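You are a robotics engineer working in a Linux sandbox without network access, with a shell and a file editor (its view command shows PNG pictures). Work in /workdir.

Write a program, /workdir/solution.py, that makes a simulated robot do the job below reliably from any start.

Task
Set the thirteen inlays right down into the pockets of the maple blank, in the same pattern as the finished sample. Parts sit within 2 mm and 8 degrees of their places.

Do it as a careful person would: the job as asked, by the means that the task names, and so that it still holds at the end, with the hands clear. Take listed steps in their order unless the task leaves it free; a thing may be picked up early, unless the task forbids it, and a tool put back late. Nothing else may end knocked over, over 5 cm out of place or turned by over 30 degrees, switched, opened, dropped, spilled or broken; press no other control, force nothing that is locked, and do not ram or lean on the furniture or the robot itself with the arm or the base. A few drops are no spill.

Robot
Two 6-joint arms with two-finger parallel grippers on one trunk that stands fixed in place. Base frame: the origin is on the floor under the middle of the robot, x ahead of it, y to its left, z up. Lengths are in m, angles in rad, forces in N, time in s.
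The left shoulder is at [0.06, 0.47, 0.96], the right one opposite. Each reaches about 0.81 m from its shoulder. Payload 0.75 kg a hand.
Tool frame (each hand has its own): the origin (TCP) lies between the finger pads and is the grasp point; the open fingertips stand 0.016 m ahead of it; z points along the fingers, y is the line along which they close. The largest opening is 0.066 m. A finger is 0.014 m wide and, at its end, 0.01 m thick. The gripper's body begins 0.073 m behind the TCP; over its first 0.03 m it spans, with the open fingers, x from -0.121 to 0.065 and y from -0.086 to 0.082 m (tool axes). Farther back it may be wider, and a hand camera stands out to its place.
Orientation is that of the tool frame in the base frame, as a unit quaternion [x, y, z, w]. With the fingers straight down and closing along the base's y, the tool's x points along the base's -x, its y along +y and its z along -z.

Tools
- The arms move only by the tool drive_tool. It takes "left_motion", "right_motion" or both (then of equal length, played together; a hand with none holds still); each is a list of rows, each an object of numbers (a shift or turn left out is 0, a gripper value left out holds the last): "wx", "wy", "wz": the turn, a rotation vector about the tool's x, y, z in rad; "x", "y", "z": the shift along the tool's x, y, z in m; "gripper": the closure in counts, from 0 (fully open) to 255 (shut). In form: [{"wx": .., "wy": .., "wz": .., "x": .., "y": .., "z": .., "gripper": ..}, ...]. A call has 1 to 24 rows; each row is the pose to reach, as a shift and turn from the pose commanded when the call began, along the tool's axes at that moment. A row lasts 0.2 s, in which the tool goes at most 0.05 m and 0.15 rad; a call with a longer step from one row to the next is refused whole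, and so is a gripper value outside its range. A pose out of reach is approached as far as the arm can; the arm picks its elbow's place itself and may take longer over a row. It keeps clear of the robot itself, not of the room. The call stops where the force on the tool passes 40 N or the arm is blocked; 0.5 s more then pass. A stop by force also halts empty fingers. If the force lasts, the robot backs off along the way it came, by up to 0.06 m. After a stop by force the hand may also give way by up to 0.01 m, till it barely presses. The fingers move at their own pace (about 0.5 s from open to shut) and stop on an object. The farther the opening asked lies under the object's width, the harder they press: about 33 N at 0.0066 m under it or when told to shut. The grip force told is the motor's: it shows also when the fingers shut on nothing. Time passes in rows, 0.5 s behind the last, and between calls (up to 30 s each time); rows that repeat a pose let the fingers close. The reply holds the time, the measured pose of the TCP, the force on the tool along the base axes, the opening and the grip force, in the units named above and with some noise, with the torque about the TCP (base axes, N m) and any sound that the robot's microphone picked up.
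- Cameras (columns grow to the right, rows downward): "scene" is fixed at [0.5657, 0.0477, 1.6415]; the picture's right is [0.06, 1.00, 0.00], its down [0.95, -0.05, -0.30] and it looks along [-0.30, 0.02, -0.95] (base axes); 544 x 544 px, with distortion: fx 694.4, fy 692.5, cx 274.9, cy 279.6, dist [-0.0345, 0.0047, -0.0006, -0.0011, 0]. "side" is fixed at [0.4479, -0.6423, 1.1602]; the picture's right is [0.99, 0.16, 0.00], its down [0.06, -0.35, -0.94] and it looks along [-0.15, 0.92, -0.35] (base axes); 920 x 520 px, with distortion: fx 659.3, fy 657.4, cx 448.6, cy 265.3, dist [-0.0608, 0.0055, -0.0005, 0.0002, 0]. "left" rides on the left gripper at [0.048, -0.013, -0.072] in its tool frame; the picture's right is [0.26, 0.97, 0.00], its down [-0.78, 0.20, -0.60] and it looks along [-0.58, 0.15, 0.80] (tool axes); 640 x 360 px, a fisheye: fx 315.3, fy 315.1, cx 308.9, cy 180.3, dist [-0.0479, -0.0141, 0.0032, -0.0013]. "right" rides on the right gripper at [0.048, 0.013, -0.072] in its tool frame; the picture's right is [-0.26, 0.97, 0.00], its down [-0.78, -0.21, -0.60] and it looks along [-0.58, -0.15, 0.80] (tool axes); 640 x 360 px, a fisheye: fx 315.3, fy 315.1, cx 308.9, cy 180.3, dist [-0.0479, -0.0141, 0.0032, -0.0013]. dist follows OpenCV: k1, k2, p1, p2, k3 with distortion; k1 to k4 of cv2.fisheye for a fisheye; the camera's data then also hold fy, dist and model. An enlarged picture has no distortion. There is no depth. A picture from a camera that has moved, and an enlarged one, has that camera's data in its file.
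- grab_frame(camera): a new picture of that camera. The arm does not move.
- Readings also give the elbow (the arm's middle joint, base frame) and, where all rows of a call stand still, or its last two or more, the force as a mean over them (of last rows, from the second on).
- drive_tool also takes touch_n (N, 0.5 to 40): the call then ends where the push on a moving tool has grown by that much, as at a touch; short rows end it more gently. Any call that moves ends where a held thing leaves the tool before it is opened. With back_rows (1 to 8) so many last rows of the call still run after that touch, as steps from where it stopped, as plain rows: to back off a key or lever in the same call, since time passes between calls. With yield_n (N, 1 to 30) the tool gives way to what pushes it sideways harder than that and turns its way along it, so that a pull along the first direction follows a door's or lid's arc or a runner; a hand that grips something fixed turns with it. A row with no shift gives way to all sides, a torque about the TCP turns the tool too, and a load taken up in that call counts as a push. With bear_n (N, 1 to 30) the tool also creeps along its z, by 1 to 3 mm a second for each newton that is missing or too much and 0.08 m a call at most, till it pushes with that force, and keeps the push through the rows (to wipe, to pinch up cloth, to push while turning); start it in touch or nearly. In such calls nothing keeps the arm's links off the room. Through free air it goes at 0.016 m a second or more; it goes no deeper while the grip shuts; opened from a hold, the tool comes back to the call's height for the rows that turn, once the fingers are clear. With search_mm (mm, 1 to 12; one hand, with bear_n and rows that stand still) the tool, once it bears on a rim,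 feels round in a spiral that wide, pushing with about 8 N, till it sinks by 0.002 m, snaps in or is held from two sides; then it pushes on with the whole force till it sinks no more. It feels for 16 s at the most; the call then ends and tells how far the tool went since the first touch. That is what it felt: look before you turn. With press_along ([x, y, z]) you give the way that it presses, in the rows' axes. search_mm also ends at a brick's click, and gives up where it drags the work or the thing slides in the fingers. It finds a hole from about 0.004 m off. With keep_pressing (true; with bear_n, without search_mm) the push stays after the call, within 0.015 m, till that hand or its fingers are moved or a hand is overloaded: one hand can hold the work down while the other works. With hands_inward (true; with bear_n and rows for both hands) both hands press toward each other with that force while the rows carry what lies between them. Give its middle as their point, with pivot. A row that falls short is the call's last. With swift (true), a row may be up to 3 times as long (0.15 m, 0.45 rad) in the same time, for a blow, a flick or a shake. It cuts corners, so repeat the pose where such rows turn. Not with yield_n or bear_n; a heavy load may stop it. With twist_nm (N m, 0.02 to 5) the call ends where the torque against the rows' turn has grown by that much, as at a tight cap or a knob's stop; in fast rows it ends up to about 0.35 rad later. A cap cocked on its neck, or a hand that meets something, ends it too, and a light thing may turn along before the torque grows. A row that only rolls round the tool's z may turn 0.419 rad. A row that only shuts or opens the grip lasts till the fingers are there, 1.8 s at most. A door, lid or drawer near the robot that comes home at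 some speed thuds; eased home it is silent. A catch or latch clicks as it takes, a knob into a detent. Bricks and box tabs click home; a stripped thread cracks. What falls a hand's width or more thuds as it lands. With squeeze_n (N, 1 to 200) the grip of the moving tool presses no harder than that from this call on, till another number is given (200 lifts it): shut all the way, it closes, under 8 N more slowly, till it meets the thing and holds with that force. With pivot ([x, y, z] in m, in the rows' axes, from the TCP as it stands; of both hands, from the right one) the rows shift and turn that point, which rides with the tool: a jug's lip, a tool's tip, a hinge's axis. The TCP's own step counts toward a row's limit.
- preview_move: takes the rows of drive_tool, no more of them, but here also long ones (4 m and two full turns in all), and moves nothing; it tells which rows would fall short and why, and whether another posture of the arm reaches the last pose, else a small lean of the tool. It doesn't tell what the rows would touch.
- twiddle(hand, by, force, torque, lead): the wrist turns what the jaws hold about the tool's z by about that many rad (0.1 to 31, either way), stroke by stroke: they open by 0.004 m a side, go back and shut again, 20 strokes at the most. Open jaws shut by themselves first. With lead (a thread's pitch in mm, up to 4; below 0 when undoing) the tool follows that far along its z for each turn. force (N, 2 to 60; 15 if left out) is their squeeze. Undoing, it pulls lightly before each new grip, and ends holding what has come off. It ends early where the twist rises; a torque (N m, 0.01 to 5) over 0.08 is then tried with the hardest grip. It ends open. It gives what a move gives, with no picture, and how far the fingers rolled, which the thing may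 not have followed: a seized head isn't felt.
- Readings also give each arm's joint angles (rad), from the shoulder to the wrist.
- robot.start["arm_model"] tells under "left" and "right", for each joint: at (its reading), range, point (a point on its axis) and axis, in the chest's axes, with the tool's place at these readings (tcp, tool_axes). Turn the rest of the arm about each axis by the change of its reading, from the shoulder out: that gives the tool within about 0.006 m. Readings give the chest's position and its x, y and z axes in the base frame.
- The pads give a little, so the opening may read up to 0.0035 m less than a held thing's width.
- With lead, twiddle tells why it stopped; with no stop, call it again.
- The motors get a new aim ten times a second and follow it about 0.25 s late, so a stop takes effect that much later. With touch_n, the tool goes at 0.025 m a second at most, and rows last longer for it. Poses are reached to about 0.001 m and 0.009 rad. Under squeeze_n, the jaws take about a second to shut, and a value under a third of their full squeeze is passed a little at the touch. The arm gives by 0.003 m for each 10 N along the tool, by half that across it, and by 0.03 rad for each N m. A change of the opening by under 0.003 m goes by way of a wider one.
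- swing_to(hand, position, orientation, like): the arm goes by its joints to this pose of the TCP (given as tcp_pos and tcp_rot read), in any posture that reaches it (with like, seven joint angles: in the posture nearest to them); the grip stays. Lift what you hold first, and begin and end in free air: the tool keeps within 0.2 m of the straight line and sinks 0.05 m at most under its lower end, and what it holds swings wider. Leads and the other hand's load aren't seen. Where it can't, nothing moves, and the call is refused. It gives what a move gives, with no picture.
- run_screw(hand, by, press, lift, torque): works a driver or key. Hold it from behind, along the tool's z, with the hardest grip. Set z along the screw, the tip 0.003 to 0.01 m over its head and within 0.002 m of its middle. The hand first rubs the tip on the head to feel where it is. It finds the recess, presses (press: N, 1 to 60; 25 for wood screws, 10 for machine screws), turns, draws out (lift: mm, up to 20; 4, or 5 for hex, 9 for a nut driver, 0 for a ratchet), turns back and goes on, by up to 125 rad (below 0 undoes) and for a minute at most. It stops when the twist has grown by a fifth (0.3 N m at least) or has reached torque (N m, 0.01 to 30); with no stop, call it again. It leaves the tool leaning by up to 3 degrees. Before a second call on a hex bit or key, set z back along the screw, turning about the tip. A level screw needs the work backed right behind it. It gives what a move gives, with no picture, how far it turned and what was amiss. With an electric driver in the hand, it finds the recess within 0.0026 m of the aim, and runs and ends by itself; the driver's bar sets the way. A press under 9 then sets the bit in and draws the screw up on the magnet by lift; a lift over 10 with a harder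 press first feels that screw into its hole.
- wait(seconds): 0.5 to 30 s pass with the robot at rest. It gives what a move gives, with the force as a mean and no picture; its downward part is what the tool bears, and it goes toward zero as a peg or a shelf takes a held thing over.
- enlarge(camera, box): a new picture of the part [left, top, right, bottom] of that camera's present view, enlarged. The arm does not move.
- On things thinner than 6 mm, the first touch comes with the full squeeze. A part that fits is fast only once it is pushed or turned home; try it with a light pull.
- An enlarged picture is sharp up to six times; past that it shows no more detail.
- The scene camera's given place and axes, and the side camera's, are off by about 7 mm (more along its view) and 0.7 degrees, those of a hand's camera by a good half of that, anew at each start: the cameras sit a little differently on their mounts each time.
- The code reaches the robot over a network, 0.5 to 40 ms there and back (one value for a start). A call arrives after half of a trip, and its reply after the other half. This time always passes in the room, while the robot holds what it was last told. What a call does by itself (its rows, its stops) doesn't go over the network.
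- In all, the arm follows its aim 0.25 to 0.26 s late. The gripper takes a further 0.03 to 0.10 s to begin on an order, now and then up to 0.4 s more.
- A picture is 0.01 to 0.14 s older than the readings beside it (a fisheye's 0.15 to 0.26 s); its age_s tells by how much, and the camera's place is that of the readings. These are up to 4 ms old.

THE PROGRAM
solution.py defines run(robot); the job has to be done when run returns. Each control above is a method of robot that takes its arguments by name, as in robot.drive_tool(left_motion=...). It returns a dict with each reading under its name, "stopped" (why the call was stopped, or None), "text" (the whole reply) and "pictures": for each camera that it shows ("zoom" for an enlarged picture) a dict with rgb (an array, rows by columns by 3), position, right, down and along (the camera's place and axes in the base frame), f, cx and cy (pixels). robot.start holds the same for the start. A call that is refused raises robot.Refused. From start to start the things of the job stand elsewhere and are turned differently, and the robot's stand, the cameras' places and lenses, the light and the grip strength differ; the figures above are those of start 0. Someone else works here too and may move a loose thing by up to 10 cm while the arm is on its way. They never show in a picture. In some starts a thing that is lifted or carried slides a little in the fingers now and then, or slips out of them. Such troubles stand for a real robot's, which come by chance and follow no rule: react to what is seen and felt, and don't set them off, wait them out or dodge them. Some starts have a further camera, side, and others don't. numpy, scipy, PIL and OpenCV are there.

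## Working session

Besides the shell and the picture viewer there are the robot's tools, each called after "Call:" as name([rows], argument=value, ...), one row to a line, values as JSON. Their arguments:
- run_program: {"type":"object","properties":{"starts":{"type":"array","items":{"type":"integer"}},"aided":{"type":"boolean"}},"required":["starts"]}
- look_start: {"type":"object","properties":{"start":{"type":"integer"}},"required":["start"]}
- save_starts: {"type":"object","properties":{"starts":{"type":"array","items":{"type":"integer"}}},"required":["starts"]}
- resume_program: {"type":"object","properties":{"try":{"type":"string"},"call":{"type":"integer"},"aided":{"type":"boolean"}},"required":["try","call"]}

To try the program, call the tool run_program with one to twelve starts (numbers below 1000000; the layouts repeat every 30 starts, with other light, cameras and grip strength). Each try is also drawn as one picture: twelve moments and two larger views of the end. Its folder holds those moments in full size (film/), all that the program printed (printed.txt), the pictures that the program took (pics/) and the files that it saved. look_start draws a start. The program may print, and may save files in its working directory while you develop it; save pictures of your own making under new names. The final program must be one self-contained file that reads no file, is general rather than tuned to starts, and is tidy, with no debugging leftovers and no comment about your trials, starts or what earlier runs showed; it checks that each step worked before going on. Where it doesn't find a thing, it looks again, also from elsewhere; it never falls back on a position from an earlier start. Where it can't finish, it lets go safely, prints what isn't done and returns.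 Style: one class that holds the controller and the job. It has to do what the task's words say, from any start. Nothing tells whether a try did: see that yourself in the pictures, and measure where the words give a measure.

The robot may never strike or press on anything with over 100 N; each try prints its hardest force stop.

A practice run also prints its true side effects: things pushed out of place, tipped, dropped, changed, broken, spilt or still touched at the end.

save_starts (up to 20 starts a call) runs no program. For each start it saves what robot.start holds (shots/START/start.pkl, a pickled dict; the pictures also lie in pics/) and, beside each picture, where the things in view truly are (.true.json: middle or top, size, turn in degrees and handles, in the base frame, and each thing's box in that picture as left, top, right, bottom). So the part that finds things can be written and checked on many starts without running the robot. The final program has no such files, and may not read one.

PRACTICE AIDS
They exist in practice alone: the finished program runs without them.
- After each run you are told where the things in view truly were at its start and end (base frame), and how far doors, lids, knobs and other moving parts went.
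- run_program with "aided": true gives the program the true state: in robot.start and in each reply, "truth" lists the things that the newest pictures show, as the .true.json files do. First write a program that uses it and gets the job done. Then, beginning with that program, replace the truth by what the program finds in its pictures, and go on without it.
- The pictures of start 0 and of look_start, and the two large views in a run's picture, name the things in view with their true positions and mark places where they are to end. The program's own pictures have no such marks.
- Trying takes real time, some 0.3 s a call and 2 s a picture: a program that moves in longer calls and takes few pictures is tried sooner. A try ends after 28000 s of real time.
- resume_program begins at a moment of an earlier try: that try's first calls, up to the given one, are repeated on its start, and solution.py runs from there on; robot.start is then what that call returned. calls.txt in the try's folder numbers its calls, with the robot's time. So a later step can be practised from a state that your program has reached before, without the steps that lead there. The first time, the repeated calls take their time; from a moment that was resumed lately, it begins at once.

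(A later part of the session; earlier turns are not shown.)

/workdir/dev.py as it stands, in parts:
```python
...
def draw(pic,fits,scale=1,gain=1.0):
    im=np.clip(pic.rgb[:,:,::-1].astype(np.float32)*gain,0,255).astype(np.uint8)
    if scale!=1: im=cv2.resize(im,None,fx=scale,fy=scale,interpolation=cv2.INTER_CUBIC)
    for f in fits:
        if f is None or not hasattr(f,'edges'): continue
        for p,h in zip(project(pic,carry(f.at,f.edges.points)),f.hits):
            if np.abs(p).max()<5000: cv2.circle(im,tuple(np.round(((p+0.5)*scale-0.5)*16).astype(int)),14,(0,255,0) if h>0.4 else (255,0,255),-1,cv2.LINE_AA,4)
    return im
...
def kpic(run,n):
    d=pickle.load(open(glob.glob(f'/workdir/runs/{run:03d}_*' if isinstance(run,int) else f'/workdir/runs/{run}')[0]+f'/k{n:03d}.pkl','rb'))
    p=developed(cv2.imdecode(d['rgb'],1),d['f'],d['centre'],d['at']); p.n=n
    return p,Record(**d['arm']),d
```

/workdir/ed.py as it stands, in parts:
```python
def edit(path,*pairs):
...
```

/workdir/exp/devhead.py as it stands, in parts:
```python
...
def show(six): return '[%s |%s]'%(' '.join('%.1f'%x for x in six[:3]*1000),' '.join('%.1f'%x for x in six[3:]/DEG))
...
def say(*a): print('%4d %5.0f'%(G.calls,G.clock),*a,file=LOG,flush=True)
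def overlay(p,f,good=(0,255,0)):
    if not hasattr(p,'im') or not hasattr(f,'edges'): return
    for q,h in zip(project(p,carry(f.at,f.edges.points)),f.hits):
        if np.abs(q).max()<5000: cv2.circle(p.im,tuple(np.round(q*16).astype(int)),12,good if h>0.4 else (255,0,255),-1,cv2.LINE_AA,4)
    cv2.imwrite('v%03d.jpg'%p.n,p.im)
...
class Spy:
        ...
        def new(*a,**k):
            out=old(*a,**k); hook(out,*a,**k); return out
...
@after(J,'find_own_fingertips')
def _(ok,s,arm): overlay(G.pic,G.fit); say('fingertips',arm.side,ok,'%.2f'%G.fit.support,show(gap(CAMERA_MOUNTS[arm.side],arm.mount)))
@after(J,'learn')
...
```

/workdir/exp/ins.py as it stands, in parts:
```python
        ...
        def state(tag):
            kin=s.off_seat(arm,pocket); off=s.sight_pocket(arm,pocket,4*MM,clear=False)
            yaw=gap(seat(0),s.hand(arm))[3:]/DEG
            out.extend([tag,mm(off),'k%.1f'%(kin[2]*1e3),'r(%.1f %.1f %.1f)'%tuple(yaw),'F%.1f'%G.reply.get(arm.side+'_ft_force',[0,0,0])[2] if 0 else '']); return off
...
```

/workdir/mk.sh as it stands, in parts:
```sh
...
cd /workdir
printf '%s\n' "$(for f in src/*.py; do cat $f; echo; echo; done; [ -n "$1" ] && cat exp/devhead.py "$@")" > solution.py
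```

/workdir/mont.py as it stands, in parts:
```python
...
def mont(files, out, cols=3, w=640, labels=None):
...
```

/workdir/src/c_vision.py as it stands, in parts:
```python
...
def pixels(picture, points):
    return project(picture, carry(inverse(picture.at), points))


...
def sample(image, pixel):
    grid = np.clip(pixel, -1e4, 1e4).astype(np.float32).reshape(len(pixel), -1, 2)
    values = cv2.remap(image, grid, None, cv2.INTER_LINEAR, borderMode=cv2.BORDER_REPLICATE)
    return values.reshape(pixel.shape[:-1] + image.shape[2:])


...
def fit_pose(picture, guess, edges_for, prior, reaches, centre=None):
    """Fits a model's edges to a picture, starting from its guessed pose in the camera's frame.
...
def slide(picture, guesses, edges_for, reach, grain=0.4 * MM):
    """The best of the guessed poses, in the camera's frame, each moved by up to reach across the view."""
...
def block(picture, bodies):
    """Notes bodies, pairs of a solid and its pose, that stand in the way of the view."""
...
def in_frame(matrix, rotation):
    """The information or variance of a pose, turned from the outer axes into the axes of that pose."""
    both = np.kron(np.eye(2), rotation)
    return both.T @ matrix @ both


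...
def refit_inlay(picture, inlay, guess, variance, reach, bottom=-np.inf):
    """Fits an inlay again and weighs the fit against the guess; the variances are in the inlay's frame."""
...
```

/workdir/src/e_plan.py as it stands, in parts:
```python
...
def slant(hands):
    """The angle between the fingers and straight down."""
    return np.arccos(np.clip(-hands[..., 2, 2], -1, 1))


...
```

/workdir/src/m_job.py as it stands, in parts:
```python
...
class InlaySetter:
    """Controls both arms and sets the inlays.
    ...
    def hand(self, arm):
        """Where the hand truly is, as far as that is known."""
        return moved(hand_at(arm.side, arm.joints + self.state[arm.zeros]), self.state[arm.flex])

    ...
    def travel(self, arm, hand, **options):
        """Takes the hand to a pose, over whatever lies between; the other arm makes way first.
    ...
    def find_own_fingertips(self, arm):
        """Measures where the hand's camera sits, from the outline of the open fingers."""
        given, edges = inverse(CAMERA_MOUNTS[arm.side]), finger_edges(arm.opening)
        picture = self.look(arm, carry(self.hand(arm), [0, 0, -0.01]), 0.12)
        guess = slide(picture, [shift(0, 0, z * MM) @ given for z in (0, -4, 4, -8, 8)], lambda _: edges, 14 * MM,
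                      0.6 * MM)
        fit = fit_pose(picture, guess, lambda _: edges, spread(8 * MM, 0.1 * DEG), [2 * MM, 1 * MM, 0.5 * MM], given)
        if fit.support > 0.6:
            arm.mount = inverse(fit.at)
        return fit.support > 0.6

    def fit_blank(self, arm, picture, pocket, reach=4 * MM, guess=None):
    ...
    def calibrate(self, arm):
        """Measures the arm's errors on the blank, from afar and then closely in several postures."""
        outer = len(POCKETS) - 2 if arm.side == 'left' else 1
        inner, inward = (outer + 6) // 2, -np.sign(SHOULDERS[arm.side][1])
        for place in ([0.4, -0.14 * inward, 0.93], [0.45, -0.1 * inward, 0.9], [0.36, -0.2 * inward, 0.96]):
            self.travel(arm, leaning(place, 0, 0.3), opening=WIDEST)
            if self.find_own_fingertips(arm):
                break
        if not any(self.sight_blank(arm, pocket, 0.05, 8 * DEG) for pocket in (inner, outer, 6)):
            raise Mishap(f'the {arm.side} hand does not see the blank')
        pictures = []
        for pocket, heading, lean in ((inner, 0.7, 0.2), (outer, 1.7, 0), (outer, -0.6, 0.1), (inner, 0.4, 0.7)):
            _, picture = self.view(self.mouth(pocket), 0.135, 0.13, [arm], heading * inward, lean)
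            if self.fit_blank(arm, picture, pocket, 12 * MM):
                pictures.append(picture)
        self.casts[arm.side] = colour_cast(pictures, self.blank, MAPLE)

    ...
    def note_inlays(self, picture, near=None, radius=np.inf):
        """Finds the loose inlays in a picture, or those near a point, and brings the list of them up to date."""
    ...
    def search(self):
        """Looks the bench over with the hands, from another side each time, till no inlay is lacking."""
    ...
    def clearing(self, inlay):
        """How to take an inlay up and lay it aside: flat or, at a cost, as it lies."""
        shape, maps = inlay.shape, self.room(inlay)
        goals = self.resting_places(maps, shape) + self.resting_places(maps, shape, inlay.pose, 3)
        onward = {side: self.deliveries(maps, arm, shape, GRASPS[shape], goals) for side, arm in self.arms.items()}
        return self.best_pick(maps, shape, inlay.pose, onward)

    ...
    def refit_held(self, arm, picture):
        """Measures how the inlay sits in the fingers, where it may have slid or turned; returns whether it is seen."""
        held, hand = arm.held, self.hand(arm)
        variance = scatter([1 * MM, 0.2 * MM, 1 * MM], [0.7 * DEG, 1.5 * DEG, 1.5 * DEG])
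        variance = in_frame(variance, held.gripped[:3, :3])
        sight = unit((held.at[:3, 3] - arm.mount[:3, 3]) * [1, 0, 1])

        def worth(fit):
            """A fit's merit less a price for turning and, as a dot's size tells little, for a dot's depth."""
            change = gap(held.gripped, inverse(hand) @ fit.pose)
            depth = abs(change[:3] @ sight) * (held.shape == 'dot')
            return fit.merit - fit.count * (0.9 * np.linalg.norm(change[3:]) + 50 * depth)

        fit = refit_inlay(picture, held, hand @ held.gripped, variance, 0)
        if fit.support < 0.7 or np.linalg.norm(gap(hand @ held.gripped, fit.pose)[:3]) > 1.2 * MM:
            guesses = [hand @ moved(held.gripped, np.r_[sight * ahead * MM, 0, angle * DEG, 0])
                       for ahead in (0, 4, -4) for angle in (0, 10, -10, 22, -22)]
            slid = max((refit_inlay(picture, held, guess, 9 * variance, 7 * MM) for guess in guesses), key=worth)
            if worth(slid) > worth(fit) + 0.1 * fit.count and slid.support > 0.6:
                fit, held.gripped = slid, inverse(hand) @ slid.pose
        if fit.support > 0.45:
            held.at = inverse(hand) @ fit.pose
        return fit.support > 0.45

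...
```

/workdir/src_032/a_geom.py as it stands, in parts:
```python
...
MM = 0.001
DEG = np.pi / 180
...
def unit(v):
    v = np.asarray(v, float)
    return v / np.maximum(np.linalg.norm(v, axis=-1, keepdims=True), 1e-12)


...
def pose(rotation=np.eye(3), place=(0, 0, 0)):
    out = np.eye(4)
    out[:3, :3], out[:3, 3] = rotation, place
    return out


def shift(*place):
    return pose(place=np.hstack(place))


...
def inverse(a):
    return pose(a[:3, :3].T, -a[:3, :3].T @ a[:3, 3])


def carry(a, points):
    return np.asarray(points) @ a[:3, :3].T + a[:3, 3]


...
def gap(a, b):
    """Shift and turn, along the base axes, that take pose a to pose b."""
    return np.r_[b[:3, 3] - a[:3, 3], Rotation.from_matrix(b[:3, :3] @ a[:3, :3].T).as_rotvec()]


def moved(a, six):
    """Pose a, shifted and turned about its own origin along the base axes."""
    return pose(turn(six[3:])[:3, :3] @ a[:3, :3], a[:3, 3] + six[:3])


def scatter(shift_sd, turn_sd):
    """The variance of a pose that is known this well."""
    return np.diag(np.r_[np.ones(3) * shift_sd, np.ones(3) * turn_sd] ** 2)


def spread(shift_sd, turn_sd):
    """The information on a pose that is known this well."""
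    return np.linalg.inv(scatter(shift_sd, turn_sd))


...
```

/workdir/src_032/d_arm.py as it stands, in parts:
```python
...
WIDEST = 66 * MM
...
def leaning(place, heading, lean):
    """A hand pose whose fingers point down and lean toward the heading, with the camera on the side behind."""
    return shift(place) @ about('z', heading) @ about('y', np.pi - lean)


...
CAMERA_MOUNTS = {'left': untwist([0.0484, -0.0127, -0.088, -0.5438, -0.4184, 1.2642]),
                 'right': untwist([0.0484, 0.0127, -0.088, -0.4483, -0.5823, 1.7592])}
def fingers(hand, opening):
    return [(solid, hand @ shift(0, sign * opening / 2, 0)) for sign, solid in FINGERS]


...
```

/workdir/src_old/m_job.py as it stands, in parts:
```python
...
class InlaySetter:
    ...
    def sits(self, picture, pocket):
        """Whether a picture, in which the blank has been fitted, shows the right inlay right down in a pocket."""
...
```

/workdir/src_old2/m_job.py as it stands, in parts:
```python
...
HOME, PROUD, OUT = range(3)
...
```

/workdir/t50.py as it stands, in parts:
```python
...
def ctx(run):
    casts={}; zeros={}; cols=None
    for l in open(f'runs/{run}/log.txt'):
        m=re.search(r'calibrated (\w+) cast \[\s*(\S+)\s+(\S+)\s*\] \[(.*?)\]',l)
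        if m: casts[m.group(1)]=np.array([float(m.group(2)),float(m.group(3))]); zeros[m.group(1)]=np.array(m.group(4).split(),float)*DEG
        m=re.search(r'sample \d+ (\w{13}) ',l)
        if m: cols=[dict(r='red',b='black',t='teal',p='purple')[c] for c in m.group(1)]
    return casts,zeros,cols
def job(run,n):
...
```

View /tmp/m.png

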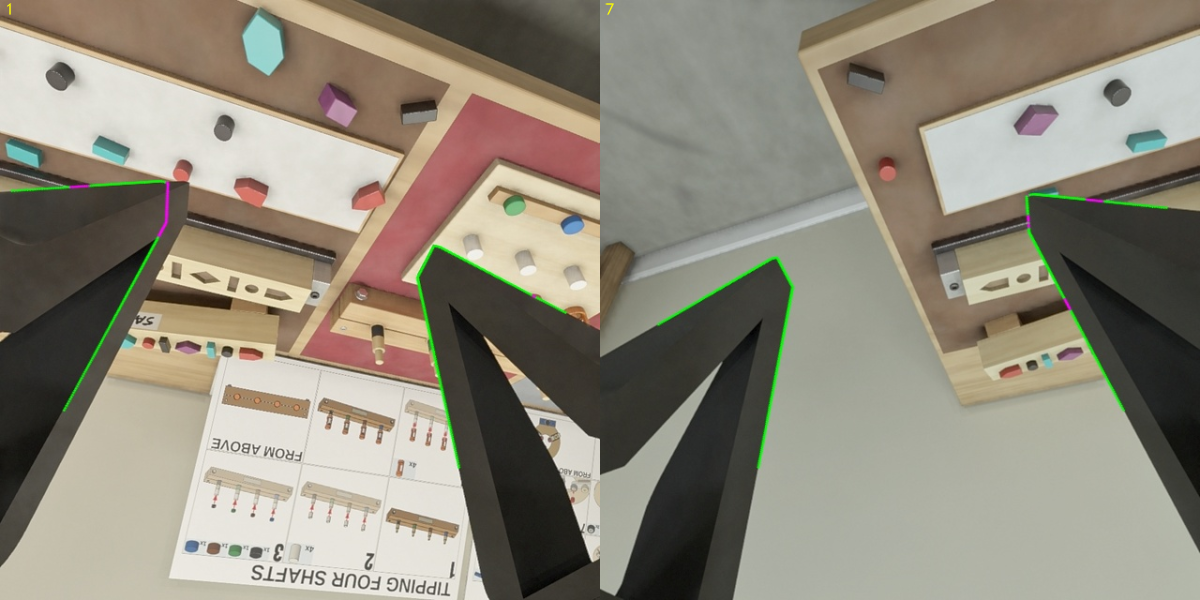

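```bash
cd /workdir; cat > /tmp/e3.py <<'EOF'
from ed import *
edit('src/m_job.py',
'''        """Measures where the hand's camera sits, from the outline of the open fingers."""
''','''        """Fits the outline of the open fingers, which tells where the hand's camera sits."""
''',
'''        guess = slide(picture, [shift(0, 0, z * MM) @ given for z in (0, -4, 4, -8, 8)], lambda _: edges, 14 * MM,
                      0.6 * MM)
        fit = fit_pose(picture, guess, lambda _: edges, spread(8 * MM, 0.1 * DEG), [2 * MM, 1 * MM, 0.5 * MM], given)
        if fit.support > 0.6:
            arm.mount = inverse(fit.at)
        return fit.support > 0.6
''','''        guesses = [slide(picture, [shift(0, 0, z * MM) @ given], lambda _: edges, 14 * MM, 0.6 * MM)
                   for z in range(-15, 16, 3)]
        return max((fit_pose(picture, guess, lambda _: edges, spread(8 * MM, 0.1 * DEG), [2 * MM, MM, 0.5 * MM], given)
                    for guess in guesses), key=lambda fit: fit.support)
''',
'''        for place in ([0.4, -0.14 * inward, 0.93], [0.45, -0.1 * inward, 0.9], [0.36, -0.2 * inward, 0.96]):
            self.travel(arm, leaning(place, 0, 0.3), opening=WIDEST)
            if self.find_own_fingertips(arm):
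                break
''','''        best = Record(at=inverse(arm.mount), support=0.6)
        for place in ([0.4, -0.14 * inward, 0.93], [0.45, -0.1 * inward, 0.9], [0.36, -0.2 * inward, 0.96]):
            self.travel(arm, leaning(place, 0, 0.3), opening=WIDEST)
            best = max(best, self.find_own_fingertips(arm), key=lambda fit: fit.support)
            if best.support > 0.86:
                break
        arm.mount = inverse(best.at)
''')
edit('exp/devhead.py',
'''def _(ok,s,arm): overlay(G.pic,G.fit); say('fingertips',arm.side,ok,'%.2f'%G.fit.support,show(gap(CAMERA_MOUNTS[arm.side],arm.mount)))''',
'''def _(f,s,arm): overlay(G.pic,f); say('fingertips',arm.side,True,'%.2f'%f.support,show(gap(CAMERA_MOUNTS[arm.side],inverse(f.at))))''')
EOF
PYTHONPATH=. python3 /tmp/e3.py; cat > t63.py <<'EOF'
from t50 import *
from multiprocessing import Pool
def cases():
    for f in sorted(glob.glob('runs/0[23]*_start*/log.txt')):
        L=open(f).read().split('\n')
        for i,l in enumerate(L):
            m=re.search(r'fingertips (\w+) \w+ ([\d.]+) \[(.*?)\|',l)
            if m and (float(m.group(2))<0.89 or f>'runs/035'):
                n=int(re.search(r'pic (\d+)',next(k for k in L[i:] if 'blank pic' in k)).group(1))
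                yield f.split('/')[1],n,m.group(1),float(m.group(2)),np.array(m.group(3).split(),float)
def ev(c):
    run,n,side,s,old=c
    for k in range(n-1,max(n-4,0),-1):
        p,a,d=kpic(run,k)
        if getattr(a,'side',None)==side and np.allclose(a.mount,CAMERA_MOUNTS[side]): break
    else: return '%s ?'%run
    j=InlaySetter(R); arm=j.arms[side]; arm.opening=a.opening; j.look=lambda *a:p
    t=time.time(); f=j.find_own_fingertips(arm); new=gap(CAMERA_MOUNTS[side],inverse(f.at))[:3]*1e3
    return '%s %s %.2f -> %.2f  change %.2f  %s %.1fs'%(run,side,s,f.support,np.linalg.norm(new-old),new.round(1),time.time()-t)
if __name__=='__main__':
    with Pool(2) as P: print('\n'.join(P.map(ev,list(cases()),1)))
EOF
time python3 t63.py
```

```text
022_start194 left 0.87 -> 0.88  change 0.04  [-2.   2.5 -2.4] 1.5s
022_start195 left 0.86 -> 0.86  change 0.06  [ 4.5 -2.  -6.6] 1.3s
022_start198 left 0.88 -> 0.88  change 0.04  [ 0.5 -1.  -6.4] 1.3s
022_start202 left 0.88 -> 0.88  change 0.03  [ 1.2  1.4 -2.1] 1.0s
022_start204 left 0.87 -> 0.87  change 0.05  [-1.6  1.9  4.3] 0.9s
023_start211 left 0.87 -> 0.87  change 0.03  [ 3.2  1.8 -7.8] 1.1s
023_start212 left 0.86 -> 0.86  change 0.04  [-1.4 -3.9  0.5] 0.9s
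023_start216 left 0.87 -> 0.87  change 0.07  [-3.6 -3.8 -2.3] 0.9s
023_start222 left 0.86 -> 0.86  change 0.03  [-2.8 -0.2  1.8] 0.9s
023_start234 left 0.85 -> 0.86  change 0.05  [ 2.9 -3.  -6.5] 1.0s
027_start282 left 0.87 -> 0.87  change 0.04  [ 1.1  1.8 -4.5] 0.9s
027_start288 right 0.63 -> 0.93  change 3.12  [ 1.3 -7.7 -1. ] 0.9s
027_start289 left 0.88 -> 0.88  change 0.03  [-4.2 -1.4  1.5] 0.9s
027_start291 left 0.87 -> 0.88  change 0.04  [ 7.5 -4.8 -3.3] 1.2s
027_start292 left 0.88 -> 0.88  change 0.01  [-2.9 -0.3  1. ] 1.2s
028_start294 left 0.87 -> 0.87  change 0.03  [-5.2  0.1  7. ] 1.0s
028_start295 right 0.88 -> 0.88  change 0.02  [-7.  -2.4  2. ] 1.0s
028_start297 right 0.88 -> 0.88  change 0.06  [-7.7 -2.4  7.2] 1.1s
028_start314 left 0.88 -> 0.88  change 0.04  [ 2.5  1.1 -2.9] 1.4s
028_start322 left 0.86 -> 0.86  change 0.05  [-0.8 -0.2 -3.6] 1.3s
029_start211 left 0.87 -> 0.87  change 0.04  [ 3.2  1.8 -7.8] 1.4s
029_start294 left 0.86 -> 0.86  change 0.03  [-5.2  0.1  7. ] 1.1s
029_start295 right 0.88 -> 0.88  change 0.02  [-7.  -2.4  2. ] 0.9s
029_start322 left 0.87 -> 0.87  change 0.05  [-0.8 -0.2 -3.6] 0.9s
030_start294 left 0.86 -> 0.86  change 0.02  [-5.2  0.1  7. ] 1.0s
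030_start322 left 0.86 -> 0.86  change 0.07  [-0.8 -0.1 -3.6] 0.9s
030_start324 left 0.88 -> 0.88  change 0.04  [ 1.2 -4.1 -7.3] 1.0s
031_start332 left 0.85 -> 0.85  change 0.05  [-2.8 -0.4  0.7] 1.2s
031_start336 left 0.86 -> 0.86  change 0.05  [ 7.8 -1.7 -6.4] 1.2s
034_start204 left 0.87 -> 0.87  change 0.04  [-1.6  1.9  4.3] 1.4s
034_start234 left 0.86 -> 0.86  change 0.07  [ 2.9 -2.9 -6.5] 1.2s
034_start292 left 0.88 -> 0.88  change 0.01  [-2.9 -0.3  1. ] 1.3s
035_start354 left 0.88 -> 0.89  change 0.04  [1.5 0.9 2.2] 1.0s
035_start354 right 0.88 -> 0.88  change 0.06  [ 1.  -1.5  3. ] 1.3s
035_start355 left 0.95 -> 0.95  change 0.05  [ 0.2 -1.6 -2.3] 1.1s
035_start355 right 0.84 -> 0.84  change 0.03  [-0.6 -0.2 -7.6] 1.1s
035_start356 left 0.92 -> 0.92  change 0.05  [-0.   0.9 -4.5] 1.3s
035_start356 right 0.92 -> 0.92  change 0.05  [1.4 2.9 1.7] 1.3s
035_start357 left 0.92 -> 0.92  change 0.08  [-4.1  2.6  0.9] 1.3s
035_start357 right 0.95 -> 0.95  change 0.06  [ 2.6  1.3 -5.5] 1.3s
035_start358 left 0.92 -> 0.92  change 0.06  [-0.6 -2.2  1.3] 1.1s
035_start358 right 0.92 -> 0.92  change 0.04  [ 5.2  3.3 -8.3] 1.3s
035_start359 left 0.90 -> 0.90  change 0.06  [10.4 -0.9 -5.2] 1.0s
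035_start359 right 0.90 -> 0.91  change 0.04  [-7.9 -2.6  6.6] 0.9s
035_start363 left 0.92 -> 0.92  change 0.03  [-0.7  1.1  4.7] 1.3s
035_start363 right 0.95 -> 0.95  change 0.03  [ 4.6 -1.6 -4. ] 1.3s
035_start367 left 0.90 -> 0.90  change 0.05  [ 1.  -2.4 -3.4] 1.1s
035_start367 right 0.95 -> 0.95  change 0.06  [1.6 0.  4. ] 1.3s
035_start368 left 0.93 -> 0.93  change 0.04  [ 5.7  0.2 -5.8] 1.3s
035_start368 right 0.92 -> 0.92  change 0.03  [ 4.   1.1 -7.7] 1.2s
035_start370 left 0.90 -> 0.90  change 0.06  [-1.4  1.1  0.7] 1.3s
035_start370 right 0.93 -> 0.94  change 0.05  [-1.8 -1.5  1.2] 1.3s
035_start374 left 0.78 -> 0.89  change 8.37  [-1.1 -1.7 -4.7] 1.3s
035_start374 right 0.92 -> 0.92  change 0.05  [ 1.3 -0.7 -0.6] 1.3s
035_start382 left 0.85 -> 0.85  change 0.05  [ 5.4 -3.3 -4.4] 1.3s
035_start382 right 0.93 -> 0.93  change 0.02  [-5.1  0.5  2.1] 1.2s
real	0m35.844s
user	0m56.675s
sys	0m11.637s
```

```bash
cd /workdir; python3 - <<'EOF'
import glob,re,collections
rows=[]; W=collections.defaultdict(lambda:[0,0])
for f in sorted(sum((glob.glob(f'runs/{r}_start*/log.txt') for r in ('024','025','027','028','031','034','035')),[])):
    L=open(f).read().split('\n'); pr=open(f.replace('log.txt','printed.txt')).read()
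    end=[l for l in L if 'END cpu' in l]
    if end: rows.append((int(end[0].split()[1]),sum('MISHAP' in l for l in L),'All thirteen' in pr,f[5:17]))
    if '374' in f: continue
    first=None
    for l in L:
        m=re.search(r'ENTER (\w+) (\d+) .*wend(\d+)',l)
        if m and first is None: first=(m.group(1),int(m.group(3))//4*4)
        if first and re.search(r' (HOME\??|OUT|PROUD) |MISHAP',l):
            if 'left the tool' not in l: W[first][0]+=1; W[first][1]+=' HOME' in l
            first=None
print(sorted(rows)[-16:])
for k in sorted(W): print(k,W[k])
EOF
./lg.sh 35 354 330 440 | grep -E "plan|ENTER|RESULT|MISHAP|SLID|fingers" | cut -c1-140; sed -n 611,628p src/m_job.py; sed -n 667,706p src/m_job.py; grep -n "END_TILTS\|LAST_TILTS" src/*.py
```

```text
[(1180, 1, True, '034_start344'), (1225, 0, True, '027_start285'), (1243, 2, True, '031_start340'), (1330, 5, True, '027_start292'), (1332, 4, True, '034_start340'), (1350, 1, True, '034_start204'), (1366, 4, True, '034_start310'), (1398, 3, True, '031_start333'), (1416, 6, True, '028_start298'), (1423, 2, True, '031_start338'), (1427, 3, True, '035_start370'), (1907, 11, True, '028_start307'), (1953, 12, False, '028_start314'), (2076, 13, False, '035_start368'), (2668, 12, False, '035_start354'), (6742, 41, False, '035_start374')]
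('arrow', 0) [107, 107]
('arrow', 4) [10, 10]
('arrow', 8) [3, 2]
('bar', 0) [201, 195]
('bar', 4) [15, 14]
('bar', 8) [24, 18]
('bar', 12) [8, 7]
('bar', 16) [1, 0]
('diamond', 0) [117, 115]
('diamond', 4) [3, 3]
('dot', 0) [238, 230]
('dot', 4) [1, 1]
('lozenge', 0) [56, 56]
('lozenge', 4) [3, 3]
 330 793 fingers 26.0 -> 26.0 hand (612.3 -194.6 791.3)
 333 800 plan 1 black dot (477.3 -104.1 753.5) t0 y169 s0.83 cost 0.3 right w12 slant 24>24 roll -0 seat
 336 809 plan 1 black dot (475.0 -104.3 753.5) t0 y171 s0.83 cost 0.3 right w12 slant 24>24 roll 0 seat
 342 821 fingers 0.0 -> 10.8 hand (481.3 -106.3 756.7)
 351 851 ENTER dot 1 right sl24 tilt13 wend0 down2 pull2 aim (-1.5 0.0 0.0) F [-7. -0. 3.]
 352 851 RESULT (0.6 -0.1 0.1) tilt 0.4
 353 854 fingers 24.0 -> 23.7 hand (615.1 -172.0 793.4)
 357 864 plan 8 black bar (428.5 82.0 746.5) t0 y166 s0.74 cost 5.9 left w8 slant 24>24 roll -0 rest (490.4 27.3 753.5) t0
 362 879 plan 8 black bar (432.2 78.7 746.5) t0 y166 s0.92 cost 5.9 left w8 slant 24>24 roll -0 rest (490.4 27.3 753.5) t0
 369 896 fingers 0.0 -> 7.2 hand (436.0 76.5 749.1)
 378 918 fingers 20.0 -> 19.7 hand (491.1 23.9 755.4)
 383 932 plan 8 black bar (492.6 28.1 753.5) t0 y-100 s0.84 cost 4.5 right w8 slant 42>43 roll 0 seat
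 392 951 fingers 0.0 -> 6.9 hand (492.7 34.8 758.3)
 398 971 held pic 115 True s0.74 c1.00 n36 SLID(0.68) [2.1 0.0 -1.3 |0.1 10.1 -1.0] o6.9
 398 971 MISHAP the black bar sits badly in the fingers
 404 984 fingers 20.0 -> 19.7 hand (494.3 -44.8 752.4)
 413 990 plan 8 black bar (486.0 -42.3 753.5) t0 y1 s0.83 cost 4.5 right w8 slant 42>43 roll -0 seat
 416 1007 plan 8 black bar (488.0 -44.3 753.5) t0 y-0 s0.96 cost 4.4 right w8 slant 42>43 roll 0 seat
 424 1025 fingers 0.0 -> 7.1 hand (493.3 -42.3 758.7)
 427 1031 held pic 121 True s0.67 c1.00 n56 SLID(0.64) [-2.1 -0.7 3.3 |0.2 8.8 2.0] o7.1
 430 1040 ENTER bar 8 right sl37 tilt13 wend16 down31 pull6 aim (-1.5 0.0 0.0) F [-3. 1. -0.]
 431 1040 RESULT (0.5 2.2 1.3) tilt 16.3
 434 1046 RESULT (0.7 2.3 -0.7) tilt 16.6
 439 1057 ENTER bar 8 right sl37 tilt13 wend16 down31 pull5 aim (-1.7 -0.8 0.0) F [-6. 0. 2.]
 440 1057 RESULT (0.9 0.9 2.3) tilt 16.6
        """For each grasp, the cheapest way to one of the goals, or the known one: its cost and the inlay's pose."""
        count = len(grasps.hands)
        best = known or Record(costs=np.full(count, np.inf), poses=np.zeros((count, 4, 4)), goals=np.full(count, None))
        ks, spins = pairings(range(count), range(len(SYMMETRIES[shape])))
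        for goal in sorted((goal for goal in goals if np.isfinite(goal.cost)), key=lambda goal: goal.cost):
            upright = goal.at @ SYMMETRIES[shape][spins]
            for tip in goal.tips:
                poses = tipped(shape, upright, (upright @ grasps.hands[ks])[:, :3, 1], tip) if tip else upright
                toll = goal.cost + 4 * tip ** 2
                costs = toll + self.rate(maps, arm, shift(0, 0, 1 * MM) @ poses @ grasps.hands[ks], grasps.widths[ks],
                                         2.5 * MM, best.costs[ks] - toll)
                rows = costs.reshape(-1, count).argmin(0) * count + np.arange(count)
                better = costs[rows] < best.costs
                best.costs[better], best.poses[better] = costs[rows][better], poses[rows][better]
                best.goals[better] = goal
        return best

    def best_pick(self, maps, shape, at, onward):
        """Goals in a pocket: upright or, at a cost, a little tilted, which lets the arm reach farther."""
        shape, entries = POCKETS[pocket][0], [(np.zeros(3), 0.0)]
        for axis, sign in ((0, 1), (0, -1), (1, -1)):
            entries += [(SEATS[pocket][axis, :3] * sign * angle, 0.8 + 40 * angle ** 2)
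                        for angle in np.array([5, 9, 12, 16]) * DEG
                        if OUTLINES[shape][:, 1 - axis].max() * np.sin(angle) < 2.4 * MM]
        return [Record(at=self.seat(pocket) @ in_pocket(shape, tilt), tilt=tilt, tips=[0], cost=cost, pocket=pocket)
                for tilt, cost in entries]

    def plan(self, inlay, pocket):
        """How to take an inlay up, and where to: to its pocket, or first to a place where it can be taken anew."""
        shape, maps, goals, onward = inlay.shape, self.room(inlay), self.seat_goals(pocket), {}
        on_side = inlay.resting and abs(inlay.pose[2, 2]) < 0.5
        for enough, lying in ((2.5, None), (7 if on_side else np.inf, inlay.pose), (np.inf, None)):
            onward = {side: self.deliveries(maps, arm, shape, GRASPS[shape], goals, onward.get(side))
                      for side, arm in self.arms.items()}
            best = self.best_pick(maps, shape, inlay.pose, onward)
            if best.cost <= enough:
                return best
            goals = self.resting_places(maps, shape, lying)
            for goal in goals:
                goal.cost = 1.2 + self.best_pick(maps, shape, goal.at, onward).cost

    def clearing(self, inlay):
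        """How to take an inlay up and lay it aside: flat or, at a cost, as it lies."""
        shape, maps = inlay.shape, self.room(inlay)
        goals = self.resting_places(maps, shape) + self.resting_places(maps, shape, inlay.pose, 3)
        onward = {side: self.deliveries(maps, arm, shape, GRASPS[shape], goals) for side, arm in self.arms.items()}
        return self.best_pick(maps, shape, inlay.pose, onward)

    def blocking_neighbour(self, inlay):
        """The pocket whose inlay has to come out again to free one that has strayed next to it, if there is one."""
        done, options = self.done, [(self.clearing(inlay).cost + self.setbacks_with(inlay) - 1.5, None)]
        for k in done:
            if options[0][0] > 0 and apart(self.set_inlay(k), inlay) < 35 * MM:
                self.done = done - {k}
                options.append((self.clearing(inlay).cost + 0.3 * self.clearing(self.set_inlay(k)).cost, k))
        self.done = done
        return min(options, key=lambda option: option[0])[1]
```

```bash
cd /workdir; cat > t64.py <<'EOF'
from t50 import *
import copy
ims=[];labs=[]
for run,n in (('035_start354',115),('035_start354',121),('034_start204',79),('034_start310',50),('031_start341',44)):
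    casts,zeros,cols=ctx(run); p,a,d=kpic(run,n); held=copy.deepcopy(a.held); hand=p.at@inverse(a.mount)
    p.cast=casts[a.side]; block(p,fingers(hand,held.width+0.2*MM))
    variance=in_frame(scatter([1*MM,0.2*MM,1*MM],[0.7*DEG,1.5*DEG,1.5*DEG]),held.gripped[:3,:3])
    sight=unit((held.at[:3,3]-a.mount[:3,3])*[1,0,1])
    def worth(fit):
        change=gap(held.gripped,inverse(hand)@fit.pose); depth=abs(change[:3]@sight)*(held.shape=='dot')
        return fit.merit-fit.count*(0.9*np.linalg.norm(change[3:])+50*depth)
    fit=refit_inlay(p,held,hand@held.gripped,variance,0)
    guesses=[hand@moved(held.gripped,np.r_[sight*ahead*MM,0,angle*DEG,0]) for ahead in (0,4,-4) for angle in (0,10,-10,22,-22)]
    S=sorted((refit_inlay(p,held,g,9*variance,7*MM) for g in guesses),key=worth)[::-1]
    print(run,n)
    for f in [fit]+S[:4]: print('  w%.1f m%.1f s%.2f n%d cr%.2f'%(worth(f),f.merit,f.support,f.count,f.creases),show(gap(held.gripped,inverse(hand)@f.pose)))
    c=pixels(p,carry(hand,held.at[:3,3])).astype(int)
    for f in (fit,S[0]):
        im=draw(p,[f],3,1.6); x,y=c*3; ims.append(im[max(y-240,0):y+240,max(x-240,0):x+240].copy()); labs.append('%s %d'%(run[9:],n))
mont(ims[::2]+ims[1::2],'/tmp/m.png',5,330,labs[::2]+labs[1::2])
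EOF
python3 t64.py
```

```text
035_start354 115
  w-2.0 m-0.5 s0.68 n61 cr0.00 [ -0.57  -0.04  -0.25 |  0.06  -0.21   1.52]
  w11.8 m17.6 s0.74 n36 cr0.92 [  2.07   0.04  -1.32 |  0.09  10.08  -0.96]
  w1.4 m3.9 s0.81 n63 cr0.00 [ -0.12  -0.10  -1.04 | -0.24  -0.47  -2.51]
  w-0.4 m9.1 s0.67 n60 cr0.72 [  1.23  -0.37  -1.57 |  2.98  -9.29  -1.36]
  w-3.6 m2.1 s0.71 n61 cr0.00 [ -0.88  -0.12   0.16 |  0.80  -0.41   5.78]
035_start354 121
  w-11.4 m-9.9 s0.64 n60 cr0.00 [ -0.43  -0.19   0.07 |  0.01   0.55   1.51]
  w5.8 m13.8 s0.67 n56 cr0.93 [ -2.07  -0.71   3.30 |  0.20   8.79   2.00]
  w-5.0 m-1.0 s0.69 n61 cr0.00 [  0.14  -0.23  -1.56 |  1.48   1.05   3.83]
  w-8.0 m0.2 s0.62 n58 cr0.92 [  0.22   0.25  -3.24 |  1.34  -8.51   2.18]
  w-8.9 m-4.9 s0.64 n65 cr0.00 [ -1.08  -0.39   0.36 |  1.33   0.85   3.59]
034_start204 79
  w6.7 m7.2 s0.62 n37 cr0.94 [  0.74  -0.08   0.11 | -0.01  -0.02  -0.82]
  w18.3 m22.8 s0.78 n33 cr0.79 [  0.43  -0.35   2.49 | -0.59   8.57  -0.83]
  w17.1 m17.7 s0.74 n33 cr0.97 [  2.01  -0.04  -1.87 |  0.11  -0.13  -1.24]
  w14.7 m19.8 s0.72 n42 cr0.96 [  2.54  -0.05  -1.62 | -0.12   7.68   0.07]
  w13.0 m17.8 s0.67 n32 cr0.95 [  1.16  -0.04  -1.13 |  0.56  -8.99  -2.85]
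034_start310 50
  w13.3 m13.5 s0.74 n44 cr0.98 [  1.20  -0.03   0.36 | -0.06  -0.32   0.09]
  w20.2 m23.1 s0.71 n44 cr0.95 [  0.23  -0.71   3.71 | -0.11   4.10   1.19]
  w12.5 m13.3 s0.74 n44 cr0.94 [  2.33   0.04  -1.49 |  0.35  -0.82  -0.76]
  w12.2 m13.9 s0.78 n39 cr0.93 [  1.62  -0.29  -0.22 |  0.92  -0.96  -2.36]
  w10.4 m12.7 s0.74 n41 cr0.90 [  2.37  -0.13  -1.21 |  0.94  -2.92  -1.91]
031_start341 44
  w-7.6 m-5.8 s0.67 n65 cr0.16 [  1.20  -0.13   0.40 | -0.03   0.31   1.75]
  w3.9 m9.1 s0.78 n65 cr0.17 [  0.95  -0.73   0.70 |  1.45   4.34   2.25]
  w3.1 m8.7 s0.76 n76 cr0.00 [  2.41  -0.38  -1.59 |  2.95  -1.23   3.47]
  w0.2 m5.4 s0.75 n76 cr0.00 [  1.15  -0.49   0.56 |  2.58   1.03   3.31]
  w-0.6 m5.4 s0.74 n77 cr0.00 [ -0.11  -0.60   2.56 |  2.52   3.02   3.04]
```

View /tmp/m.png

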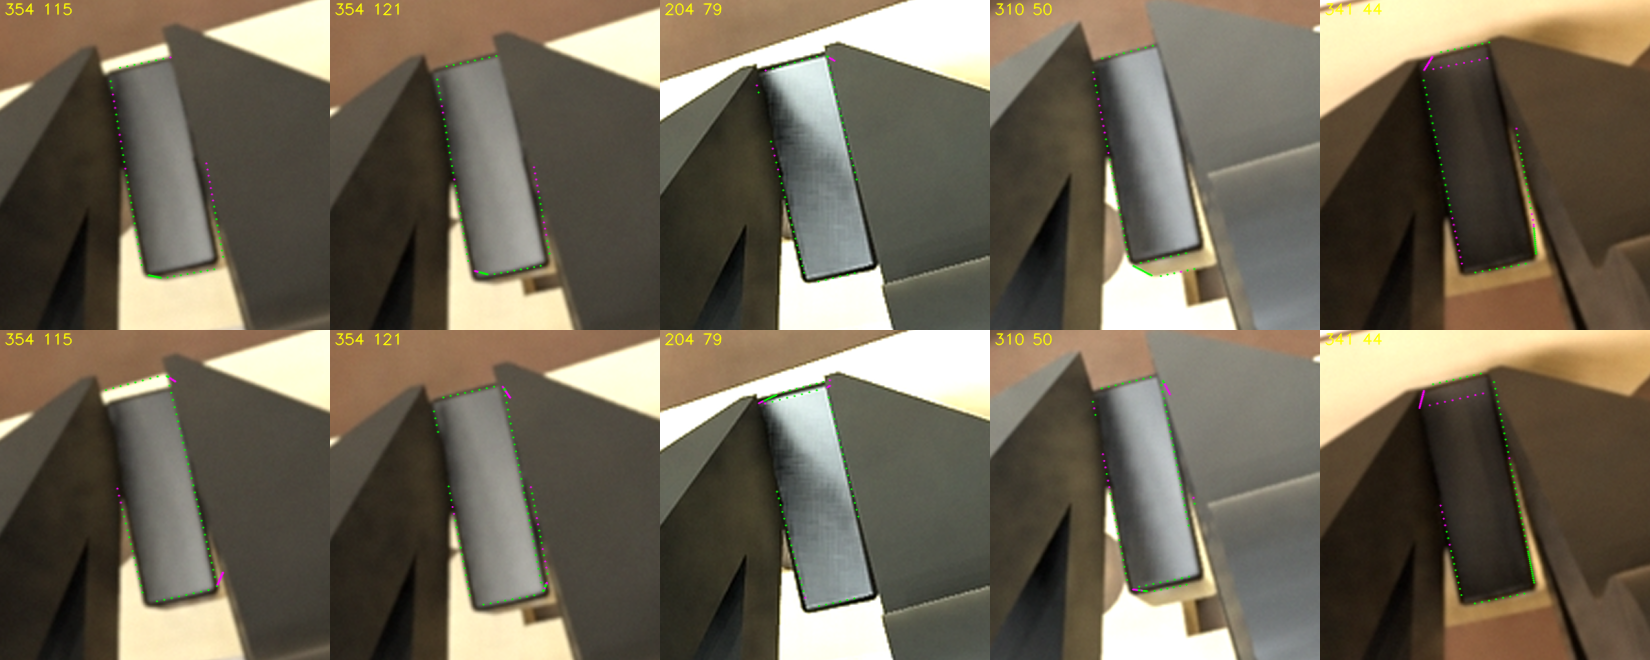

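```bash
cd /workdir; cat > /tmp/e4.py <<'EOF'
from ed import *
edit('src/m_job.py',
'''            if worth(slid) > worth(fit) + 0.1 * fit.count and slid.support > 0.6:
''','''            # Black shows so faintly between the black fingers that it takes a much better fit to tell a slide.
            needed = max(0.6, (fit.support + 0.3) * (held.colour == 'black'))
            if worth(slid) > worth(fit) + 0.1 * fit.count and slid.support > needed:
''')
EOF
PYTHONPATH=. python3 /tmp/e4.py; sed -n 27,60p src/m_job.py; sed -n 98,126p src/m_job.py; sed -n 550,612p src/m_job.py; cat > t65.py <<'EOF'
from t50 import *
def desc(p): return '%.1f'%p.cost+(' %s w%.0f sl%.0f'%(p.arm.side,p.width*1e3,slant(p.hand)/DEG) if np.isfinite(p.cost) else '')
j,arm,p=job('035_start368',173)
x,=j.note_inlays(p); print('dot',x.pose[:3,3],'blank',j.state[24:],'board',None if j.board is None else j.board[:3,3],'sample',j.sample[:3,3])
for d in (0,-18,-32,-45,-70):
    j.state[24]+=d*MM; print('slide',d,desc(j.clearing(x))); j.state[24]-=d*MM
done=j.done; j.done=set(); j.state[24]-=32*MM; print('empty -32',desc(j.clearing(x))); j.state[24]+=32*MM; j.done=done
s=j.sample; j.sample=None; j.state[24]-=32*MM; print('no sample -32',desc(j.clearing(x)))
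j,arm,p=job('035_start354',163)
x,=j.note_inlays(p); print('bar',x.pose[:3,3],j.done)
for dx,dy in ((0,0),(-18,0),(-32,0),(0,-35),(-25,-25),(0,35),(-25,25)):
    for gone in (set(),{7},{9},{7,9}):
        done=j.done; j.done=done-gone; P=x.pose; x.pose=shift(dx*MM,dy*MM,0)@P
        j.state[24:26]+=[dx*MM,dy*MM]; print('slide',dx,dy,gone,desc(j.clearing(x)),end=' | '); j.state[24:26]-=[dx*MM,dy*MM]; j.done=done; x.pose=P
    print()
EOF
time python3 t65.py
```

```text
    def __init__(self, robot):
        self.robot = robot
        self.arms = {side: Record(side=side, zeros=slice(12 * k, 12 * k + 6), flex=slice(12 * k + 6, 12 * k + 12),
                                  joints=None, command=None, direction=np.zeros(6), doubt=5.0, parked=False, held=None,
                                  mount=CAMERA_MOUNTS[side], lens=robot.start['pictures'][side])
                     for k, side in enumerate(SIDES)}
        self.state = np.zeros(27)
        self.variance = np.diag(np.r_[ZERO_SD, FLEX_SD, ZERO_SD, FLEX_SD, 0, 0, 0] ** 2)
        self.bench = self.board = self.sample = self.scene_fix = None
        self.casts = {camera: np.zeros(2) for camera in (*SIDES, 'scene')}
        self.colours, self.earlier = [None] * len(POCKETS), []
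        self.loose, self.setbacks, self.done, self.reviewed = [], [], set(), set()
        self.failures, self.searches, self.troubled, self.unchecked = np.zeros(len(POCKETS)), 0, False, None
        self.take_readings(robot.start)

    # ------------------------------------------------------------ where things are

    def call(self, control, **arguments):
        try:
            return getattr(self.robot, control)(**arguments)
        except self.robot.Refused as refusal:
            raise Mishap(f'{control} was refused: {refusal}') from refusal

    def take_readings(self, reply):
        for side, arm in self.arms.items():
            joints = np.array(reply[side + '_joint angles'])[[0, 1, 3, 4, 5, 6]] * JOINT_SIGNS[side]
            if arm.joints is not None:
                kept = np.exp(-np.abs(joints - arm.joints).max() / 0.3)
                self.state[arm.flex] *= kept
                self.variance[arm.flex] *= kept
                self.variance[:, arm.flex] *= kept
                self.variance[arm.flex, arm.flex] += np.diag(FLEX_SD ** 2) * (1 - kept ** 2)
            arm.joints, arm.opening = joints, reply[side + '_opening']

        return [(SOLIDS[POCKETS[k][0]], self.seat(k)) for k in pockets]

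    def fixtures(self):
        """What stands on the bench, as pairs of a solid and its pose."""
        if self.bench is None:
            return []
        return ([(solid, self.bench) for solid in NEIGHBOURS] + [(BLANK_BODY, self.blank), (BLANK_BASE, self.blank)]
                + [(SAMPLE_BODY, self.sample)] * (self.sample is not None))

    def room(self, without=None, filled=None):
        """Height maps of all that the hand has to keep clear of: first the robot's stand, then what is on the bench."""
        things = [box(rectangle(0.1, 0.7), shift(0.1, 0, 0), 0.845)]
        if self.bench is None:
            return height_maps(things + [box(rectangle(0.4, 0.6), shift(0.6, 0, 0), 0.85)])
        things += [carry(at, solid.corners) for solid, at in self.fixtures()]
        if self.board is not None:
            things.append(box(BOARD_OUTLINE, self.board, BOARD_HEIGHT - 1 * MM))
        things += [carry(at, solid.corners) for solid, at in self.seated(self.done if filled is None else filled)]
        things += [carry(inlay.pose, SOLIDS[inlay.shape].corners) for inlay in self.loose if inlay is not without]
        return height_maps(things)

    def floor_at(self, place):
        """The height of what a loose inlay at this place lies on."""
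        if (np.abs(carry(inverse(self.blank), place)[:2]) < [20 * MM, 186 * MM]).all():
            return BLANK_HEIGHT
        if self.board is not None and (np.abs(carry(inverse(self.board), place)[:2]) < BOARD_OUTLINE.max(0)).all():
            return BOARD_HEIGHT
        return TABLE


    def candidates(self, kind):
        """The likeliest loose inlays of a kind and the empty pockets for them, both from right to left."""
        pockets = [k for k in range(len(POCKETS)) if k not in self.done and self.kind(k) == kind]
        inlays = [inlay for inlay in self.loose if kind_of(inlay) == kind and self.setbacks_with(inlay) < MOST_SETBACKS]
        inlays.sort(key=lambda inlay: 0.25 * self.setbacks_with(inlay) - inlay.support)
        return sorted(inlays[:len(pockets)], key=lambda inlay: inlay.pose[1, 3]), pockets

    def lacking(self):
        """The kinds of which fewer loose inlays are known, and not in doubt, than there are empty pockets."""
        kinds = [self.kind(k) for k in self.open_pockets()]
        known = [kind_of(inlay) for inlay in self.loose if not self.setbacks_with(inlay)]
        return {kind for kind in kinds if known.count(kind) < kinds.count(kind)}

    def survey(self, overview):
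        """Lists the loose inlays anew; where the overview shows too few, those seen before are kept in mind."""
        former, self.loose = self.loose, []
        self.note_inlays(overview)
        lacking = self.lacking()
        for old in former:
            if kind_of(old) in lacking and not any(alike(old, new) for new in self.loose):
                old.support = 0.4
                self.loose.append(old)

    def search(self):
        """Looks the bench over with the hands, from another side each time, till no inlay is lacking."""
        self.searches += 1
        self.survey(self.overview())
        swing = (0.6, 0, 1.2, -1.2)[self.searches % 4]
        for y, xs in ((0.15, (-0.15, -0.04, 0.06)), (0, (0.06, -0.04, -0.15)), (-0.15, (-0.15, -0.04, 0.06))):
            for x in xs:
                if self.lacking():
                    target = carry(self.bench, [x, y, TABLE - BLANK_HEIGHT])
                    self.note_inlays(self.view(target, 0.22, 0.3, heading=swing - 5 * y, lean=0)[1])

    # ------------------------------------------------------------ planning

    def rate(self, maps, arm, hands, widths, extra, ceilings=np.inf):
        """A cost for each hand pose, with the fingers opening by extra from a width; infinite from its ceiling on."""
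        tilts, eye = slant(hands), hands[:, 2, :3] @ unit(arm.mount[:3, 3])
        costs = 0.7 * tilts ** 2 + 3 * hands[:, 2, 1] ** 2 + 2 * np.maximum(0.6 - eye, 0) ** 2
        costs[(tilts > 64 * DEG) | (costs >= ceilings)] = np.inf
        if np.isfinite(costs).any():
            costs[np.isfinite(costs)] += self.effort(arm, hands[np.isfinite(costs)])
        costs[costs >= ceilings] = np.inf
        for width in np.unique(widths[np.isfinite(costs)]):
            chosen = np.flatnonzero(np.isfinite(costs) & (widths == width))
            for part in np.array_split(chosen, 1 + len(chosen) // 200):
                costs[part] += crowding(maps, hands[part], width, width + extra)
        return costs

    def best_hand(self, maps, hands, tolls, width, extra):
        """The arm and the hand pose, of these, that cost the least."""
        costs = {side: self.rate(maps, arm, hands, np.full(len(hands), width), extra) + tolls + 0.2 * arm.parked
                 for side, arm in self.arms.items()}
        side = min(costs, key=lambda side: costs[side].min())
        if np.isinf(costs[side].min()):
            raise Mishap('no hand gets at the blank there')
        return self.arms[side], hands[costs[side].argmin()]

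    def deliveries(self, maps, arm, shape, grasps, goals, known=None):
        """For each grasp, the cheapest way to one of the goals, or the known one: its cost and the inlay's pose."""
        count = len(grasps.hands)
dot [ 0.6717 -0.065   0.746 ] blank [ 0.6104 -0.0605 -0.0032] board [ 0.5244 -0.0857  0.747 ] sample [ 0.7172 -0.0839  0.808 ]
slide 0 inf
slide -18 inf
slide -32 inf
slide -45 inf
slide -70 inf
empty -32 inf
no sample -32 inf
bar [ 0.6104 -0.013   0.7904] {0, 1, 2, 3, 4, 5, 6, 10, 11, 12}
slide 0 0 set() inf | slide 0 0 {7} inf | slide 0 0 {9} inf | slide 0 0 {9, 7} inf | 
slide -18 0 set() inf | slide -18 0 {7} inf | slide -18 0 {9} inf | slide -18 0 {9, 7} inf | 
slide -32 0 set() 9.1 left w22 sl35 | slide -32 0 {7} 9.1 left w22 sl35 | slide -32 0 {9} 9.1 left w22 sl35 | slide -32 0 {9, 7} 9.1 left w22 sl35 | 
slide 0 -35 set() inf | slide 0 -35 {7} inf | slide 0 -35 {9} inf | slide 0 -35 {9, 7} inf | 
slide -25 -25 set() 16.9 right w13 sl39 | slide -25 -25 {7} 16.9 right w13 sl39 | slide -25 -25 {9} 16.9 right w13 sl39 | slide -25 -25 {9, 7} 16.9 right w13 sl39 | 
slide 0 35 set() 9.4 left w22 sl35 | slide 0 35 {7} 9.4 left w22 sl35 | slide 0 35 {9} 9.4 left w22 sl35 | slide 0 35 {9, 7} 9.4 left w22 sl35 | 
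slide -25 25 set() 3.2 left w22 sl37 | slide -25 25 {7} 3.2 left w22 sl37 | slide -25 25 {9} 3.2 left w22 sl37 | slide -25 25 {9, 7} 3.2 left w22 sl37 | 
real	0m49.813s
user	0m48.677s
sys	0m4.512s
```

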